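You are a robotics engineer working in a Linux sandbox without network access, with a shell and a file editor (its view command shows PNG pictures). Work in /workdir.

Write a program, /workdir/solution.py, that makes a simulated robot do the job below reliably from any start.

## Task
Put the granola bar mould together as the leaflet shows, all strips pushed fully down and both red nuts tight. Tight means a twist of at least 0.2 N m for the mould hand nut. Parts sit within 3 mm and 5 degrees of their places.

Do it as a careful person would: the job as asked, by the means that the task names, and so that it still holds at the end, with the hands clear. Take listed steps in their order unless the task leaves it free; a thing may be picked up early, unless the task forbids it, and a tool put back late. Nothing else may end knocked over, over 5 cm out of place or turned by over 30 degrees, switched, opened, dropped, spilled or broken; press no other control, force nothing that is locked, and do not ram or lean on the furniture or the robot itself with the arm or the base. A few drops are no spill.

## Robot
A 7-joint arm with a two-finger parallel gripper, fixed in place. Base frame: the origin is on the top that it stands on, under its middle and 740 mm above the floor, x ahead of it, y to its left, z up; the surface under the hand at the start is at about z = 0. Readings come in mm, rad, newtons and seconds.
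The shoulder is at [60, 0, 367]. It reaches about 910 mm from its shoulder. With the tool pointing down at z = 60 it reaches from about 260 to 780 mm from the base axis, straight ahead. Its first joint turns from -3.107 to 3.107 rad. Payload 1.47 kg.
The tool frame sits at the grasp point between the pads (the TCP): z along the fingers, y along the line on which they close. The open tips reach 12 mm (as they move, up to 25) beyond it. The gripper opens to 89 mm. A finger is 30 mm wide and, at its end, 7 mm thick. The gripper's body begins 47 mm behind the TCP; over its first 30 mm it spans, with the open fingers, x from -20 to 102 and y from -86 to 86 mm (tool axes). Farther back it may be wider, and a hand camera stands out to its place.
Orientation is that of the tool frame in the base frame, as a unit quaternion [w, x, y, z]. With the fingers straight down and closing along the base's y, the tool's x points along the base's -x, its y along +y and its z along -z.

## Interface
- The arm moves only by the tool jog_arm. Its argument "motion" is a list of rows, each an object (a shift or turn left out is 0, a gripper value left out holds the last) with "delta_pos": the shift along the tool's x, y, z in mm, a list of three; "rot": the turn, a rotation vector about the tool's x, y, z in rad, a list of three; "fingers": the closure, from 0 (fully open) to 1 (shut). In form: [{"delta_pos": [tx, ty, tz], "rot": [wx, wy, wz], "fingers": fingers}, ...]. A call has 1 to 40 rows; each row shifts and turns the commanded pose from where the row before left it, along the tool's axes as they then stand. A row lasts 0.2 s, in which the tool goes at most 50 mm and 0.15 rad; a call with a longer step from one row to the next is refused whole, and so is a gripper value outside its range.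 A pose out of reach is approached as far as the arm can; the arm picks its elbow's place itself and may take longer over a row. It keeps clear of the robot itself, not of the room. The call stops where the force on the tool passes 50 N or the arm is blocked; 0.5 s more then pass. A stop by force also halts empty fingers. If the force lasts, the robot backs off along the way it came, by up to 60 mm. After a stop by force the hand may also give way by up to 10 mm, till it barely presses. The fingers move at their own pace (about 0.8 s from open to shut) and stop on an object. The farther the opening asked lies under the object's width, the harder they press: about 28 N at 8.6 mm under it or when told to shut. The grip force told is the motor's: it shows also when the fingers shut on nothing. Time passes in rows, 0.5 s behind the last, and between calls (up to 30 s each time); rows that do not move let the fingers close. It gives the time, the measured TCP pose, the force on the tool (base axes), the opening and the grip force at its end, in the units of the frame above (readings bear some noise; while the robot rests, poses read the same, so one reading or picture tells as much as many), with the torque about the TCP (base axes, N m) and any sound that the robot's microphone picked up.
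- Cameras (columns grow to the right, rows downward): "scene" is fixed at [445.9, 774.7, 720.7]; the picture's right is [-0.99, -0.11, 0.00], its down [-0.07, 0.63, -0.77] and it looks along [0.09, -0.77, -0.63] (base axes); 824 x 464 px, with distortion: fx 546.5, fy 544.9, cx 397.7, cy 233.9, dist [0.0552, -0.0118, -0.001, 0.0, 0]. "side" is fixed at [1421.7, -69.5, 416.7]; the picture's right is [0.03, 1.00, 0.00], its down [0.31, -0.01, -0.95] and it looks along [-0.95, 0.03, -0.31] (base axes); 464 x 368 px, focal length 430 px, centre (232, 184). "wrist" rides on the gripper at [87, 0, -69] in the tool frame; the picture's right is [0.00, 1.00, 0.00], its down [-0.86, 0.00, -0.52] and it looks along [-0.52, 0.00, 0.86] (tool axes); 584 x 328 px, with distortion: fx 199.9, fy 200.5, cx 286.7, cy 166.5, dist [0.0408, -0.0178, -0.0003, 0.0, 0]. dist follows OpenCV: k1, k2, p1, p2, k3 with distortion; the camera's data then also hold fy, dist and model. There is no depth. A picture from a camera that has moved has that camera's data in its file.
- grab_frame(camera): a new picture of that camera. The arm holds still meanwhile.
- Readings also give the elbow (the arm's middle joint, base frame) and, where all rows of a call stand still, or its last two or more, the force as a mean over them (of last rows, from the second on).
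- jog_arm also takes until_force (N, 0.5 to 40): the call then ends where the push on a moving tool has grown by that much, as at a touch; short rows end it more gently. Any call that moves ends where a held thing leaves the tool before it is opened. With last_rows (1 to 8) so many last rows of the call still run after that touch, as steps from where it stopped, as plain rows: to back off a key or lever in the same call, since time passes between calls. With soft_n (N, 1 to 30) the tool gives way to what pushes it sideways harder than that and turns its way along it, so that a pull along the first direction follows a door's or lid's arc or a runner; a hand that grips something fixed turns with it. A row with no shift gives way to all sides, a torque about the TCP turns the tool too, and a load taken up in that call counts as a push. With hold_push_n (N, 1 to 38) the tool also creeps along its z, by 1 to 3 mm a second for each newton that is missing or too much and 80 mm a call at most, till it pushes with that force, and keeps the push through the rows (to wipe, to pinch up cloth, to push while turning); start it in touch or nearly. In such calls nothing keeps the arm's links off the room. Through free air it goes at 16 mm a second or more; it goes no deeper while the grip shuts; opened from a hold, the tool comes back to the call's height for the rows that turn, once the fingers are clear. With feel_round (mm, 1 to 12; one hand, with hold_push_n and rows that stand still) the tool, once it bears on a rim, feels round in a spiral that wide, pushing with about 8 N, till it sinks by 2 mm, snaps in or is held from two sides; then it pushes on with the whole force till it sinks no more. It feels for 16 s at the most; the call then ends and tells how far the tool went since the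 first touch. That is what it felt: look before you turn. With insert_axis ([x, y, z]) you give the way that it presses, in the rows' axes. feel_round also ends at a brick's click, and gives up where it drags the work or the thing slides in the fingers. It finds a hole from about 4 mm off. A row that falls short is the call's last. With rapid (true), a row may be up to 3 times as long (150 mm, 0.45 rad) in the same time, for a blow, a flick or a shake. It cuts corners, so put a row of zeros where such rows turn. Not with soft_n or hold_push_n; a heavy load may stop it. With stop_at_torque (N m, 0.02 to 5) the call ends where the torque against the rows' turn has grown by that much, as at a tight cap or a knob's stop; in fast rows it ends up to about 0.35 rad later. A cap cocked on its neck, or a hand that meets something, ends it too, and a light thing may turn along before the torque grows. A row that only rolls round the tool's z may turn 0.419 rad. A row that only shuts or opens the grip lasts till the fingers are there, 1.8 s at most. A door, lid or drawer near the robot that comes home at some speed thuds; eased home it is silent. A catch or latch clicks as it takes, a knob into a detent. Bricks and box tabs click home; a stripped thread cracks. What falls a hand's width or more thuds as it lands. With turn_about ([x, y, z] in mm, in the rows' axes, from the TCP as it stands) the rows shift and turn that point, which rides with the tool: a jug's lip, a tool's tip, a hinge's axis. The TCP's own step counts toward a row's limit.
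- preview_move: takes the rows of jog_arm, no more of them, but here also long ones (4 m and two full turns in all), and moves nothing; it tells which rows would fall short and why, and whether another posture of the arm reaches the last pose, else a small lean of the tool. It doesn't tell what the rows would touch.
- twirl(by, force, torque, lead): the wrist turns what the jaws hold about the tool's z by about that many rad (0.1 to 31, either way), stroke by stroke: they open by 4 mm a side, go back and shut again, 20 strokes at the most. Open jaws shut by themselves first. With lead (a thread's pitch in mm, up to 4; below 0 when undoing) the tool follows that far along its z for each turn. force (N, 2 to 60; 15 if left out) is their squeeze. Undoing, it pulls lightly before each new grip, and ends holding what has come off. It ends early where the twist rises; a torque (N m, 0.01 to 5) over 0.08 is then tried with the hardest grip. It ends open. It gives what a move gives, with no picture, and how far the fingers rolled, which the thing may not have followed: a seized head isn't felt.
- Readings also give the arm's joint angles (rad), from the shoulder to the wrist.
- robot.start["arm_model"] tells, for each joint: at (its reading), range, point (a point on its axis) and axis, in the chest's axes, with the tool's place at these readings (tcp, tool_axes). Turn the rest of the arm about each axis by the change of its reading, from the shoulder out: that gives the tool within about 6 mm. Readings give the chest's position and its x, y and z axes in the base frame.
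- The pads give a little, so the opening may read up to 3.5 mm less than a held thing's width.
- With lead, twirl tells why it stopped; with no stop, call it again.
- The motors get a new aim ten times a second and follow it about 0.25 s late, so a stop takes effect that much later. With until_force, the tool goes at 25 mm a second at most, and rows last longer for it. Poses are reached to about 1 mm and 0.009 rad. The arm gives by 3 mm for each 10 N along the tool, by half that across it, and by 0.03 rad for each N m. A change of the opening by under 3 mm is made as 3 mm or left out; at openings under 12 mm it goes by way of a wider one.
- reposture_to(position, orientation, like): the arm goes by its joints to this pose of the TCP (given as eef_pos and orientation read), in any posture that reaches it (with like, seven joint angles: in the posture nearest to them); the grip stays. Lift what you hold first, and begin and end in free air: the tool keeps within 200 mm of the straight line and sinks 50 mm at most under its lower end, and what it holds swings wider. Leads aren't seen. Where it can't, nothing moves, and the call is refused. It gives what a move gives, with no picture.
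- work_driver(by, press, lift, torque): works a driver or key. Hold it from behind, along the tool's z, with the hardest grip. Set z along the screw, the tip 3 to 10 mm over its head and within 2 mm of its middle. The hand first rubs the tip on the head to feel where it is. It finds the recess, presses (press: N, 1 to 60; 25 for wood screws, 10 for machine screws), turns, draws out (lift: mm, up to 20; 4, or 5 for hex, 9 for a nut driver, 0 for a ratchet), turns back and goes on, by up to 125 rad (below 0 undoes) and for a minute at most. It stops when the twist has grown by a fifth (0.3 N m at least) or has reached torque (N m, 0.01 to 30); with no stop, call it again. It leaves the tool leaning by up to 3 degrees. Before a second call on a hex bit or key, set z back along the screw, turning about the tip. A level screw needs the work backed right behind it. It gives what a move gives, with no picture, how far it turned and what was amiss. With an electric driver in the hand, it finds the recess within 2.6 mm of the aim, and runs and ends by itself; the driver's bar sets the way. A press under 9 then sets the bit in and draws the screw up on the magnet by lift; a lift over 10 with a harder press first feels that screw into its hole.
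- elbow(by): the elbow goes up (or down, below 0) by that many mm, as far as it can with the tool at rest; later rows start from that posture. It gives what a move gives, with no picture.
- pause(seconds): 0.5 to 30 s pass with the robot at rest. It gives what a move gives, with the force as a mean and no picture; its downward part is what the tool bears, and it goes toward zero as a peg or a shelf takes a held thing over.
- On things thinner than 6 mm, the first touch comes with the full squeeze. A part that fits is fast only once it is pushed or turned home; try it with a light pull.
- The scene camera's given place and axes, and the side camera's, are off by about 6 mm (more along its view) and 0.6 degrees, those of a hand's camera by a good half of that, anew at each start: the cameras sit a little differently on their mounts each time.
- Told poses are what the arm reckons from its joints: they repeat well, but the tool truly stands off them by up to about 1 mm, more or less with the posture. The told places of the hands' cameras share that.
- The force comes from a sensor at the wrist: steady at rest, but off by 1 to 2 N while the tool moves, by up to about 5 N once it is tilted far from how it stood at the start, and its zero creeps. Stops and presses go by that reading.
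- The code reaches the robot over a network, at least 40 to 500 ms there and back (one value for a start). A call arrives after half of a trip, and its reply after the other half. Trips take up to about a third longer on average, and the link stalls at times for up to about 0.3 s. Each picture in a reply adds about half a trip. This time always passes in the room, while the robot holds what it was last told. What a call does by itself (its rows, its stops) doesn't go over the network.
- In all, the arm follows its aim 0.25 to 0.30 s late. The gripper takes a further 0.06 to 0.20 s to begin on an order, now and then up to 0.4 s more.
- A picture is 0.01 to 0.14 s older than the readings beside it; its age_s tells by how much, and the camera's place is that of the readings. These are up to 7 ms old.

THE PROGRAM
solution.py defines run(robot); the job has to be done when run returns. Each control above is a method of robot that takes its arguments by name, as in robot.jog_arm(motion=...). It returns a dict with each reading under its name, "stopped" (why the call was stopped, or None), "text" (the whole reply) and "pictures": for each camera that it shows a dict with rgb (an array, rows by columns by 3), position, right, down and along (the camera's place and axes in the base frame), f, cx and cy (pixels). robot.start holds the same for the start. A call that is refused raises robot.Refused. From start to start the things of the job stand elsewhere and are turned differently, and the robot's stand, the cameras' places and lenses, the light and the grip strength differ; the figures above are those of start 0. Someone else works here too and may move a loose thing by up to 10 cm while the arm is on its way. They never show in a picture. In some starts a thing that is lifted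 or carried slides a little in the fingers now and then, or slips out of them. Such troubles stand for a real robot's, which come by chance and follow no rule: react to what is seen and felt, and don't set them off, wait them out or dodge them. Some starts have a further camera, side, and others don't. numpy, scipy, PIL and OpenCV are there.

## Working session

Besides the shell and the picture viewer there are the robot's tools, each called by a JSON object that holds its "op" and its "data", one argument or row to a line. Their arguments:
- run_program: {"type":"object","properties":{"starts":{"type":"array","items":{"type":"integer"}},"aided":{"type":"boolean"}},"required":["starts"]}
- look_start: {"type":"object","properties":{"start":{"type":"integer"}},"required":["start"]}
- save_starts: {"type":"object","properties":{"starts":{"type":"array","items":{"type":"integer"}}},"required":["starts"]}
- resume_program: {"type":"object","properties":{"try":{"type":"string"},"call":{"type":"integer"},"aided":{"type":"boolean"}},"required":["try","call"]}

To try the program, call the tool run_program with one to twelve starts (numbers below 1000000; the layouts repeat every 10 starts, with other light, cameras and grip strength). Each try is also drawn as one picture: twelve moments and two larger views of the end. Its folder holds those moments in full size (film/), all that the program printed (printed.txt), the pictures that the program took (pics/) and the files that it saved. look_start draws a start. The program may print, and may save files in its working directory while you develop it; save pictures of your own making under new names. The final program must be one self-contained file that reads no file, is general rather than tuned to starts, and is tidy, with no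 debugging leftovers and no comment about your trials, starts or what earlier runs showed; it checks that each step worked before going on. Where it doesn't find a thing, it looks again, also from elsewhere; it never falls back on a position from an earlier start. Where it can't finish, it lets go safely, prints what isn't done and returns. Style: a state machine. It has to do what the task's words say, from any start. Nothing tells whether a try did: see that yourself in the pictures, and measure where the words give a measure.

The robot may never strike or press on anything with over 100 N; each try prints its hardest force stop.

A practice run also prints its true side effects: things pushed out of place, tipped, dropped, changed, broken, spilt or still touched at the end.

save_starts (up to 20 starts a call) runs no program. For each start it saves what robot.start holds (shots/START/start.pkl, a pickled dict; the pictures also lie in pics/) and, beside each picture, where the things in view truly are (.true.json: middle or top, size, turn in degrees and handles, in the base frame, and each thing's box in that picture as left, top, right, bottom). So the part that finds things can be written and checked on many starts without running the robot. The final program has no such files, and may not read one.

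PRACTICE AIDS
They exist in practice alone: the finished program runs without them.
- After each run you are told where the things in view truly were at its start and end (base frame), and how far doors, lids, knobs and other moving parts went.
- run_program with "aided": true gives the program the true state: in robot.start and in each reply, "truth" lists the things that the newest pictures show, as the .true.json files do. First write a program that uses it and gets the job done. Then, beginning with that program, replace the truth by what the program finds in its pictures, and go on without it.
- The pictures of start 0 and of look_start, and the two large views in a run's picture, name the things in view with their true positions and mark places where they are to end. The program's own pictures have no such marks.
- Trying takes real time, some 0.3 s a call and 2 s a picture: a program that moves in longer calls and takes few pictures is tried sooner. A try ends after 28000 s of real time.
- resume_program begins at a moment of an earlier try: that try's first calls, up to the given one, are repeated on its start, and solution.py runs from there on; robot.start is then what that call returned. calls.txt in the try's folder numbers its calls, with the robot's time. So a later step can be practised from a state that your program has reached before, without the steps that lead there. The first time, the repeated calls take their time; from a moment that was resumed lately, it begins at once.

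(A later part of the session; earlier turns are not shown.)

```bash
cd /workdir; ls; wc -l src/*.py; cat mk.sh; cat src/a_head.py src/b_vision.py
```

```text
__pycache__
dev
mk.sh
pics
runs
shots
solution.py
src
src_v2
start0
v
   79 src/a_head.py
  288 src/b_vision.py
   73 src/c_parts.py
  153 src/d_arm.py
  582 src/e_job.py
 1175 total
#!/bin/bash
# mk.sh [dev [extra.py]]
cd /workdir; cat src/a_head.py src/b_vision.py src/c_parts.py src/d_arm.py src/e_job.py > solution.py
if [ "$1" = dev ]; then cat dev/wrap.py $2 >> solution.py; fi
python3 -c "import solution"
"""Puts the granola bar mould together: rails, end walls, dividers, plate, clamp bar, nuts.

Lengths are in mm and headings in degrees. A pose is [x, y, z, heading] of a level face's middle.
The slab's own axes are u (along its grooves) and v (across them).
"""
import itertools
import math
from dataclasses import dataclass
from enum import Enum, auto

import cv2
import numpy as np
from scipy.optimize import least_squares
from scipy.spatial.transform import Rotation


# ---------------------------------------------------------------- geometry

def vec(*values):
    return np.array(values, float)


UP = vec(0, 0, 1)
FLIP = np.diag([1.0, -1.0, -1.0])


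def turn(rotvec):
    return Rotation.from_rotvec(rotvec).as_matrix()


def rotvec(matrix):
    return Rotation.from_matrix(matrix).as_rotvec()


def about_z(heading):
    return turn(UP * math.radians(heading))


def wrap(angle, period=360):
    return (angle + period / 2) % period - period / 2


def azimuth(point):
    return math.degrees(math.atan2(point[1], point[0]))


def apart(a, b):
    """Distance in the plane of the table."""
    return math.hypot(a[0] - b[0], a[1] - b[1])


def at_height(point, z):
    return vec(point[0], point[1], z)


def on(pose, u=0.0, v=0.0, w=0.0):
    """The base-frame place of a point given in a pose's own axes."""
    return pose[:3] + about_z(pose[3]) @ vec(u, v, w)


def tilted(heading, pitch, roll):
    """Axes whose x points along the heading and up by the pitch, rolled about that x."""
    return Rotation.from_euler('ZYX', [heading, -pitch, roll], degrees=True).as_matrix()


def hand_axes(heading, pitch=0.0, roll=0.0):
    """Fingers down, the camera's side towards the heading; pitch leans the tips that way."""
    return tilted(heading, pitch, roll) @ FLIP


def to_polar(place, axes):
    """A hand pose as azimuth, distance, height, heading from the azimuth, pitch and roll."""
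    heading, dip, roll = Rotation.from_matrix(axes @ FLIP).as_euler('ZYX', degrees=True)
    return vec(azimuth(place), math.hypot(*place[:2]), place[2], wrap(heading - azimuth(place)), -dip, roll)


def from_polar(bearing, distance, z, heading, pitch, roll):
    return about_z(bearing) @ vec(distance, 0, z), hand_axes(bearing + heading, pitch, roll)


# ---------------------------------------------------------------- vision

@dataclass(frozen=True)
class Colour:
    """Channel weights under which a thing outshines what is round it, and its range of hues."""
    weights: tuple
    red: tuple      # log(R / G)
    blue: tuple     # log(B / G)

    def fits(self, rgb):
        red, blue = np.log((rgb[[0, 2]] + 3) / (rgb[1] + 3))
        return self.red[0] < red < self.red[1] and self.blue[0] < blue < self.blue[1]


WHITE = Colour((1.0, -0.3, 0.3), (-0.16, 0.12), (-0.2, 0.16))
MARBLE = Colour((2.2, -1.7, 0.5), (-0.14, 0.12), (-0.2, 0.16))
STEEL = Colour((0.4, 0.4, 0.2), (-0.14, 0.14), (-0.25, 0.14))
GREEN = Colour((-0.9, 1.3, -0.1), (-2.0, -0.25), (-1.5, -0.05))
YELLOW = Colour((0.7, 0.5, -0.8), (-0.06, 0.5), (-4.0, -0.15))
WOOD = Colour((1.3, 0.0, -0.8), (0.02, 0.34), (-0.65, -0.14))
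RED = Colour((1.4, -0.9, -0.3), (0.45, 3.0), (-0.6, 0.4))


def rectangle(length, width, u=0.0, v=0.0, sign=1):
    """Edges as (axis of the normal, place on it, from, to, outward sign); sign -1 is a hollow."""
    return ([(1, v + s * width / 2, u - length / 2, u + length / 2, s * sign) for s in (-1, 1)]
            + [(0, u + s * length / 2, v - width / 2, v + width / 2, s * sign) for s in (-1, 1)])


class Face:
    """The outline of a level face, as edges to search for and as points to fit."""

    def __init__(self, colour, length, width, marks=(), details=(), disc=False):
        self.colour, self.length, self.width, self.disc = colour, length, width, disc
        self.edges = rectangle(length, width) + list(marks)
        rows = []
        if disc:
            self.edges = [(axis, place, -5, 5, sign) for axis, place, _, _, sign in self.edges]
            for k in range(32):
                normal = about_z((k + 0.5) * 360 / 32)[:, 0]
                rows.append([*normal * width / 2, *normal, k // 8])
        else:
            for side, (axis, place, low, high, sign) in enumerate(self.edges + list(details)):
                count = max(3, round((high - low) / 4))
                for along in np.linspace(low + 1.5, high - 1.5, count):
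                    point, normal = np.zeros(3), np.zeros(3)
                    point[axis], point[1 - axis], normal[axis] = place, along, sign
                    rows.append([*point, *normal, side])
        rows = np.array(rows)
        self.points, self.normals, self.sides = rows[:, :3], rows[:, 3:6], rows[:, 6].astype(int)
        self.inside = self.points[self.sides < 4] - self.normals[self.sides < 4] * min(width / 2, 4)

    @staticmethod
    def placed(points, pose):
        return points @ about_z(pose[3]).T + pose[:3]


class View:
    """A hand-camera picture.

    mount corrects the told camera by a shift and a turn in its own axes. screens are boxes that
    hide what lies behind them, each as the pose of its top, its length, width and height.
    """

    def __init__(self, picture, mount, screens=()):
        self.picture, self.mount, self.screens = picture, mount, screens
        self.rgb = np.asarray(picture['rgb'], np.float32)
        axes = np.array([picture['right'], picture['down'], picture['along']], float).T
        self.axes = Rotation.from_matrix(axes).as_matrix()
        self.place = np.array(picture['position'], float)

    def project(self, points, mount=None):
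        mount = self.mount if mount is None else mount
        pic = self.picture
        local = ((points - self.place) @ self.axes - mount[:3]) @ turn(mount[3:6])
        depth = np.maximum(local[..., 2], 1e-3)
        x, y = np.clip(local[..., 0] / depth, -2, 2), np.clip(local[..., 1] / depth, -2, 2)
        k1, k2, p1, p2 = pic.get('dist', (0, 0, 0, 0))[:4]
        r2 = np.minimum(x * x + y * y, 3.2)
        gain = 1 + k1 * r2 + k2 * r2 * r2
        column = x * gain + 2 * p1 * x * y + p2 * (r2 + 2 * x * x)
        row = y * gain + 2 * p2 * x * y + p1 * (r2 + 2 * y * y)
        return np.stack([pic['f'] * column + pic['cx'], pic.get('fy', pic['f']) * row + pic['cy']], -1)

    def shows(self, pixels, margin=2):
        size = vec(*self.rgb.shape[1::-1]) - 1
        return ((pixels > margin) & (pixels < size - margin)).all(-1)

    def hides(self, points):
        hidden = np.zeros(len(points), bool)
        for pose, length, width, height in self.screens:
            local = (points - pose[:3]) @ about_z(pose[3])
            ray = (self.place - points) @ about_z(pose[3]) + 1e-9
            low = (vec(-length / 2, -width / 2, -height) - local) / ray
            high = (vec(length / 2, width / 2, 0) - local) / ray
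            hidden |= np.maximum(np.minimum(low, high).max(1), 0) < np.maximum(low, high).min(1)
        return hidden

    def sample(self, pixels):
        pixels = pixels.astype(np.float32)
        return cv2.remap(self.rgb, pixels[..., 0], pixels[..., 1], cv2.INTER_LINEAR,
                         borderMode=cv2.BORDER_REPLICATE)

    def colour_of(self, face, pose):
        pixels = self.project(face.placed(face.inside, pose))
        pixels = pixels[self.shows(pixels)]
        return np.median(self.sample(pixels[None])[0], 0) if len(pixels) else np.zeros(3)

    def edge_points(self, face, pose, reach):
        """Seeks the edge within reach pixels of each outline point: place, normal, whether seen."""
        points = face.placed(face.points, pose)
        normals = face.normals @ about_z(pose[3]).T
        pixels = self.project(points)
        along = self.project(points + np.cross(normals, UP) * 0.5) - pixels
        along /= np.linalg.norm(along, axis=1, keepdims=True) + 1e-9
        across = along[:, ::-1] * vec(-1, 1)
        across *= np.sign(((self.project(points + normals * 0.5) - pixels) * across).sum(1))[:, None]
        steps = np.arange(-reach - 1.75, reach + 1.76, 0.25)
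        line = pixels[:, None] + steps[None, :, None] * across[:, None]
        rgb = np.mean([self.sample(line + k * along[:, None]) for k in (-0.8, 0, 0.8)], 0)
        level = rgb @ vec(*face.colour.weights)
        fall, steps = level[:, :-6] - level[:, 6:], steps[3:-3]
        best = (fall * np.exp(-0.5 * (steps / reach) ** 2))[:, 4:-4].argmax(1) + 4
        index = np.arange(len(best))
        near = best[:, None] + np.arange(-4, 5)
        strength = fall[index, best]
        weight = np.maximum(fall[index[:, None], near] - 0.5 * strength[:, None], 0) + 1e-9
        shift = (weight * steps[near]).sum(1) / weight.sum(1)
        seen = self.shows(pixels) & ~self.hides(points) & (strength > 3 + 0.035 * rgb[index, best + 3].max(1))
        return pixels + shift[:, None] * across, across, seen

    def top_view(self, z, centre, half, cell):
        """The picture laid out on the plane at height z, and which cells it covers."""
        span = np.arange(-half, half + 1) * cell
        x, y = np.meshgrid(span + centre[0], span + centre[1])
        pixels = self.project(np.stack([x, y, np.full_like(x, z)], -1))
        return self.sample(pixels), self.shows(pixels, 0)

    def search(self, face, z, centre, radius, count=8, least=0.42):
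        """Rough poses of the face at height z, from a top view of the picture turned step by step."""
        cell = 2.0
        half = int((radius + math.hypot(face.length, face.width) / 2 + 10) / cell)
        rgb, shown = self.top_view(z, centre, half, cell)
        level = cv2.GaussianBlur(rgb @ np.float32(face.colour.weights), (0, 0), 0.6)
        level[~shown] = np.nan
        size, inner = level.shape, int(radius / cell)
        best, headings = np.zeros((2 * inner + 1,) * 2, np.float32), np.zeros((2 * inner + 1,) * 2)
        pieces = []
        for axis, place, low, high, sign in face.edges:
            cuts = [low, high]
            if high - low > 60:
                cuts[1:1] = np.linspace(low + 10, high - 10, math.ceil((high - low) / 70) + 1)
            pieces += [(axis, place, (a + b) / 2, b - a, sign) for a, b in zip(cuts, cuts[1:])]
        for heading in (0,) if face.disc else np.arange(0, 180, 2.0):
            turned = cv2.warpAffine(level, cv2.getRotationMatrix2D((half, half), heading, 1), size)
            falls = [np.nan_to_num(np.roll(turned, 1, axis) - np.roll(turned, -1, axis)) for axis in (1, 0)]
            falls = [fall / (np.abs(fall) + 20) for fall in falls]
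            means, scores = {}, []
            for axis, place, middle, length, sign in pieces:
                key = axis, max(1, round(length / cell) - 2) | 1
                if key not in means:
                    means[key] = cv2.blur(falls[axis], (key[1], 1) if axis else (1, key[1]))
                column, row = (middle, place) if axis else (place, middle)
                corner = (half + column / cell, half + row / cell)
                scores.append(sign * cv2.getRectSubPix(means[key], best.shape, corner))
            score = np.mean(scores, 0)
            score = cv2.warpAffine(score, cv2.getRotationMatrix2D((inner, inner), -heading, 1), best.shape)
            headings[score > best] = heading
            best = np.maximum(best, score)
        poses = []
        while len(poses) < count and best.max() > least:
            row, column = np.unravel_index(best.argmax(), best.shape)
            poses.append((vec(centre[0] + (column - inner) * cell, centre[1] + (row - inner) * cell,
                              z, headings[row, column]), float(best.max())))
            box = (float(column), float(row)), (1.6 * face.length / cell, (face.width + 20) / cell), poses[-1][0][3]
            cv2.fillConvexPoly(best, np.int32(np.round(cv2.boxPoints(box))), 0)
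        return poses


@dataclass
class Match:
    """A fitted face, with the share of each side's outline points that lie on an edge."""
    face: Face
    pose: np.ndarray
    support: np.ndarray
    mount: np.ndarray
    score: float = 0.0


def fit(views, face, pose, slack=1.5, reaches=(3, 2, 1.5), calibrate=False):
    """Fits the outline to the edges. slack is the doubt in the height; calibrate frees the mount."""
    start = np.concatenate([pose, [0.0], views[0].mount])
    doubt = vec(30, 30, slack, 0.01 if face.disc else 20, 0.5 if face.disc else 0.2, 5, 5, 5, 0.01, 0.01, 0.01)
    free = 11 if calibrate else 5
    state = start.copy()
    for reach in reaches:
        if calibrate:
            for view in views:
                view.mount = state[5:].copy()
        found = [view.edge_points(face, state[:4], reach) for view in views]
        seen = np.concatenate([item[2] for item in found])

        def misses(values):
            points = face.placed(face.points, values[:4])
            return np.concatenate([((edge - view.project(points, values[5:])) * across).sum(1) - values[4]
                                   for view, (edge, across, _) in zip(views, found)])

        miss = misses(state)
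        slopes = np.stack([(misses(state + nudge) - miss) * 100 for nudge in np.diag(doubt / 100)[:free]], 1)
        step = np.zeros(free)
        for scale in np.geomspace(reach, reach / 5, 8):
            weight = seen / (1 + ((miss + slopes @ step) / scale) ** 2) ** 2 / 0.5 ** 2
            step = -np.linalg.solve(slopes.T @ (slopes * weight[:, None]) + np.eye(free),
                                    slopes.T @ (weight * miss) + ((state - start) / doubt)[:free])
        state[:free] += step * doubt[:free]
    good = (seen & (np.abs(misses(state)) < 0.8)).reshape(len(views), -1).mean(0)
    return Match(face, state[:4], np.bincount(face.sides, good) / np.bincount(face.sides), state[5:])


def sightings(view, face, z, centre, radius, slack=1.5, least=0.42):
    """The places where the face shows in its own colour and with both long sides, best first."""
    matches = []
    for pose, score in view.search(face, z, centre, radius, least=least):
        match = fit([view], face, pose, slack)
        match.score = score
        if match.support[:2].min() > 0.25 and match.support[:2].mean() > 0.5:
            if face.colour.fits(view.colour_of(face, match.pose)):
                matches.append(match)
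    return matches



@dataclass
class Patch:
    """The outline that a thing casts, from the camera, on a level plane."""
    camera: np.ndarray
    outline: np.ndarray
    pose: np.ndarray
    sharpness: float


def patches(view, colour, size, z, centre, radius):
    """What may be a strip of that colour and size, however it lies; the sharpest first."""
    half, cell = 250, radius / 250
    rgb, shown = view.top_view(z, centre, half, cell)
    level = np.log(cv2.GaussianBlur(np.maximum(rgb @ np.float32(colour.weights), 0), (0, 0), 0.8) + 40)
    slope = np.hypot(*np.gradient(level)) / cell
    camera, found = view.place + view.axes @ view.mount[:3], []
    for threshold in np.arange(level.min(), level.max(), 0.05):
        for contour in cv2.findContours(np.uint8(shown & (level > threshold)), cv2.RETR_LIST,
                                        cv2.CHAIN_APPROX_NONE)[0]:
            middle, sides, angle = cv2.minAreaRect(contour)
            if not (0.9 < max(sides) * cell / size[0] < 1.22 and min(sides) * cell < 1.4 * size[1]
                    and cv2.contourArea(contour, oriented=True) < -0.6 * sides[0] * sides[1]):
                continue
            inside = cv2.fillPoly(np.zeros(level.shape, np.uint8), [contour], 1) > 0
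            if colour.fits(np.median(rgb[inside], 0)):
                cells = contour[:, 0]
                pose = vec(*centre[:2] + (vec(*middle) - half) * cell, z, angle + 90 * (sides[0] < sides[1]))
                found.append(Patch(camera, centre[:2] + (cells - half) * cell, pose,
                                   np.percentile(slope[cells[:, 1], cells[:, 0]], 30)))
    distinct = []
    for patch in sorted(found, key=lambda patch: -patch.sharpness):
        if patch.sharpness > 0.03 and all(apart(patch.pose, other.pose) > 20 for other in distinct):
            distinct.append(patch)
    return distinct


def corners(size, middle, axes):
    return middle + (np.array(list(itertools.product((-0.5, 0.5), repeat=3))) * size) @ axes.T


def fit_box(size, outlines):
    """The middle, heading, pitch and roll of a box that casts these patches, and the mean miss."""
    x, y, z, heading = outlines[0].pose
    ways = np.array([about_z(heading + angle)[:2, 0] for angle in (0, 80, 90, 100, 180, 260, 270, 280)]).T

    def misses(values):
        points, rows = corners(size, values[:3], tilted(*values[3:6])), [values[6:]]
        for patch in outlines:
            cast = patch.camera + (points - patch.camera) * (z - patch.camera[2]) / (points - patch.camera)[:, 2:]
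            rows.append((cast[:, :2] @ ways).max(0) + values[6] - (patch.outline @ ways).max(0))
        return np.concatenate(rows)

    best = min((least_squares(misses, [x, y, z, heading, 0, roll, 0], loss='soft_l1', f_scale=0.7)
                for roll in range(-75, 90, 30)), key=lambda result: result.cost)
    return best.x[:3], best.x[3], best.x[4], wrap(best.x[5], 180), np.abs(best.fun).mean()
```

```bash
cd /workdir; cat src/c_parts.py src/d_arm.py
```

```text
# ---------------------------------------------------------------- the mould and its parts

SLAB_TOP = 22
TRAY_FLOOR = 4
GROOVES = (52, 0, -52)
WALL_SLOTS = (83.5, -83.5)
DIVIDER_SLOTS = (49.2, 16.4, -16.4, -49.2)
STUDS = (109, -109)
THREAD_PITCH = 1.25


def hollow(length, width, u=0.0, v=0.0):
    return rectangle(length, width, u, v, sign=-1)


SLAB = Face(MARBLE, 250, 150)
BARE_SLAB = Face(MARBLE, 250, 150, marks=[edge for v in GROOVES for edge in hollow(196, 6, v=v)[:2]],
                 details=[edge for v in GROOVES for edge in hollow(196, 6, v=v)[2:]])
RAIL_SLOTS = [(u, 9) for u in WALL_SLOTS] + [(u, 6) for u in DIVIDER_SLOTS]


@dataclass(frozen=True)
class Part:
    name: str
    face: Face          # the upper face that it is found by
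    stored: float       # height of that face as the part stands on its tray
    seated: float       # and in the mould
    entry: float        # how far it sinks into the mould once it lines up
    thickness: float    # between the pads
    offset: float       # of the grip from the middle, towards the camera
    depth: float        # of the finger tips under the face
    crosswise: bool = False
    crown: float = 0.0  # height of a handle over the face

    @property
    def size(self):
        """Length, breadth and thickness of a strip."""
        return vec(self.face.length, self.stored - TRAY_FLOOR, self.thickness)


RAIL = Part('long rail', Face(WHITE, 194, 5, marks=[e for u, w in RAIL_SLOTS for e in hollow(w, 5, u)[2:]]),
            stored=40, seated=52, entry=6, thickness=5, offset=0, depth=24)
# Cross strips are gripped where the fingers pass between two rails, and above the tray's pegs.
WALL = Part('end wall', Face(GREEN, 132, 8),
            stored=34, seated=52, entry=30, thickness=8, offset=-25, depth=18, crosswise=True)
DIVIDER = Part('divider', Face(YELLOW, 132, 5),
               stored=34, seated=52, entry=30, thickness=5, offset=-25, depth=18, crosswise=True)
PLATE = Part('pressing plate', Face(WOOD, 180, 120),
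             stored=19, seated=60, entry=7, thickness=21, offset=0, depth=-2.5, crown=18)
BAR = Part('clamp bar', Face(STEEL, 242, 26, marks=[e for u in STUDS for e in hollow(9, 9, u)]),
           stored=24, seated=87, entry=27, thickness=26, offset=28, depth=15)
NUT = Part('nut', Face(RED, 26, 26, disc=True),
           stored=24, seated=114, entry=12, thickness=26, offset=0, depth=16, crosswise=True)
NUT_TIGHT = 107
STRIPS = (RAIL, WALL, DIVIDER)


@dataclass(frozen=True)
class Job:
    """A part, its seat on the slab, and a shift from the seat at which the part finds a level rest."""
    part: Part
    u: float
    v: float
    rest: tuple


JOBS = ([Job(RAIL, 0, v, (0, -14 if v > 0 else 14)) for v in GROOVES]
        + [Job(WALL, u, 0, (-math.copysign(16, u), -10)) for u in WALL_SLOTS]
        + [Job(DIVIDER, u, 0, (12, -10)) for u in DIVIDER_SLOTS]
        + [Job(PLATE, 0, 0, (0, 14)), Job(BAR, 0, 0, (0, 9))]
        + [Job(NUT, u, 0, (9, 0)) for u in STUDS])


# ---------------------------------------------------------------- arm

TIP = 25            # from the TCP to the ends of nearly shut fingers
FULL_OPENING = 88.8
TRAVEL = 180        # TCP height at which a held part clears the slab's posts
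SHOULDER = vec(60, 0, 367)


class Setback(Exception):
    """A step did not work."""


class Dropped(Exception):
    """The part has left the fingers."""


def lean_for(point):
    """The pitch that brings a far point within reach."""
    return float(np.clip((apart(point, SHOULDER) - 660) / 5, 0, 25))


def outward(heading, point):
    """Of a heading and its reverse, the one that keeps the camera away from the robot."""
    return azimuth(point) + wrap(heading - azimuth(point), 180)


class Arm:
    """Moves to base-frame poses. The rows are relative, so it keeps track of the pose aimed at."""

    def __init__(self, robot):
        self.robot = robot
        self.held_width = None
        self.note(robot.start)
        self.rebase()

    def note(self, reply):
        w, x, y, z = reply['orientation']
        self.reply, self.stopped = reply, reply.get('stopped')
        self.place, self.axes = vec(*reply['eef_pos']), Rotation.from_quat([x, y, z, w]).as_matrix()
        self.width = reply['gripper_width']
        if self.held_width is not None and (self.width < self.held_width - 3 or 'left' in (self.stopped or '')):
            self.held_width = None
            self.rebase()
            raise Dropped()

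    def rebase(self):
        self.aim, self.aim_axes = self.place.copy(), self.axes.copy()

    def command(self, name, **arguments):
        """A call after which the arm aims at where it stands."""
        self.note(getattr(self.robot, name)(**arguments))
        self.rebase()

    def line(self, place, axes, step):
        shift, swing = place - self.aim, rotvec(self.aim_axes.T @ axes)
        count = max(1, math.ceil(max(np.linalg.norm(shift) / step, np.linalg.norm(swing) / 0.14)))
        return [(self.aim + shift * share, self.aim_axes @ turn(swing * share))
                for share in np.linspace(0, 1, count + 1)]

    def arc(self, place, axes):
        """A way round the base, on which the wrist does not wind up."""
        start, end = to_polar(self.aim, self.aim_axes), to_polar(place, axes)
        change = end - start
        length = math.hypot(math.radians(change[0]) * max(start[1], end[1]), *change[1:3])
        swing = abs(change[0] + change[3]) + np.abs(change[4:]).sum()
        count = max(1, math.ceil(max(length / 40, swing / 8)))
        return [from_polar(*pose) for pose in np.linspace(start, end, count + 1)]

    def follow(self, way, settle=0, **options):
        """Runs through a list of poses and tells whether it got to the end without a stop."""
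        rows = [{'delta_pos': (axes.T @ (to - place)).tolist(), 'rot': rotvec(axes.T @ to_axes).tolist()}
                for (place, axes), (to, to_axes) in zip(way, way[1:])] + [{}] * settle
        for first in range(0, len(rows), 40):
            self.note(self.robot.jog_arm(motion=rows[first:first + 40], **options))
            if self.stopped:
                self.rebase()
                return False
        # At rest in free air the reading tells more about the aim than the sum of many rows does.
        (place, axes), trust = way[-1], 0.0
        if settle and np.linalg.norm(self.reply['ft_force']) < 6:
            trust = min(0.7, 0.2 + np.linalg.norm(place - self.aim) / 400
                        + np.linalg.norm(rotvec(self.aim_axes.T @ axes)) / 3)
        self.aim = place + trust * (self.place - place)
        self.aim_axes = turn(trust * rotvec(self.axes @ axes.T)) @ axes
        return True

    def reach(self, way, settle):
        self.follow(way, settle)
        place, axes = way[-1]
        if np.linalg.norm(self.place - place) > 6 or np.linalg.norm(rotvec(self.axes.T @ axes)) > 0.06:
            self.rebase()
            raise Setback(f'the arm fell short of its aim ({self.stopped or "out of reach"})')

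    def move(self, place, axes=None, step=40, settle=2):
        self.reach(self.line(place, self.aim_axes if axes is None else axes, step), settle)

    def rise(self, by, step=12):
        self.move(self.aim + UP * by, step=step, settle=0)

    def descend(self, z, force, step=1.5):
        """Goes straight down and tells whether something was touched before the height z."""
        return not self.follow(self.line(at_height(self.aim, z), self.aim_axes, step), until_force=force)

    def push(self, force, seconds):
        """Presses down, giving way sideways so that chamfers can lead."""
        self.command('jog_arm', motion=[{}] * round(seconds * 5), hold_push_n=force, soft_n=1.5)

    def roll(self, angle, step, lead=0.0, **options):
        """Turns about the tool's axis, following a thread's lead; tells whether that met a stop."""
        count, advance = max(1, math.ceil(abs(angle) / step)), lead * angle / math.tau
        row = {'rot': [0, 0, angle / count], 'delta_pos': [0, 0, advance / count]}
        self.note(self.robot.jog_arm(motion=[row] * count, **options))
        if self.stopped:
            self.rebase()
        else:
            self.aim = self.aim + self.aim_axes[:, 2] * advance
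            self.aim_axes = self.aim_axes @ turn(UP * angle)
        return bool(self.stopped)

    def fingers(self, opening):
        self.held_width = None
        self.note(self.robot.jog_arm(motion=[{'fingers': float(np.clip(1 - opening / FULL_OPENING, 0, 1))}]))

    def reposture(self, place, axes):
        """Goes to a pose by the joints, ending with the elbow up."""
        x, y, z, w = Rotation.from_matrix(axes).as_quat()
        like = [math.radians(azimuth(place)), 0.1, 0, 1.9, 0, 1.1,
                math.radians(wrap(azimuth(place) - azimuth(axes[:, 0])))]
        self.command('reposture_to', position=place.tolist(), orientation=[w, x, y, z], like=like)

    def lift_clear(self, z=TRAVEL):
        if self.aim[2] < z - 5:
            self.move(at_height(self.aim, z), step=30, settle=0)

    def elbow_is_up(self):
        sideways = about_z(azimuth(self.place - SHOULDER))[:, 1]
        return abs((vec(*self.reply['elbow']) - SHOULDER) @ sideways) < 100

    def travel(self, place, axes):
        """Goes up, across and down to a pose, with the elbow up and so clear of the room."""
        self.lift_clear()
        above = at_height(place, max(place[2], TRAVEL))
        try:
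            self.reach(self.arc(above, axes), settle=2)
            arrived = self.elbow_is_up()
        except Setback:
            arrived = False
        if not arrived:
            self.lift_clear(TRAVEL + 100)
            self.reposture(at_height(above, self.aim[2]), axes)
        if np.linalg.norm(self.aim - place) > 2:
            self.move(place, axes)
```

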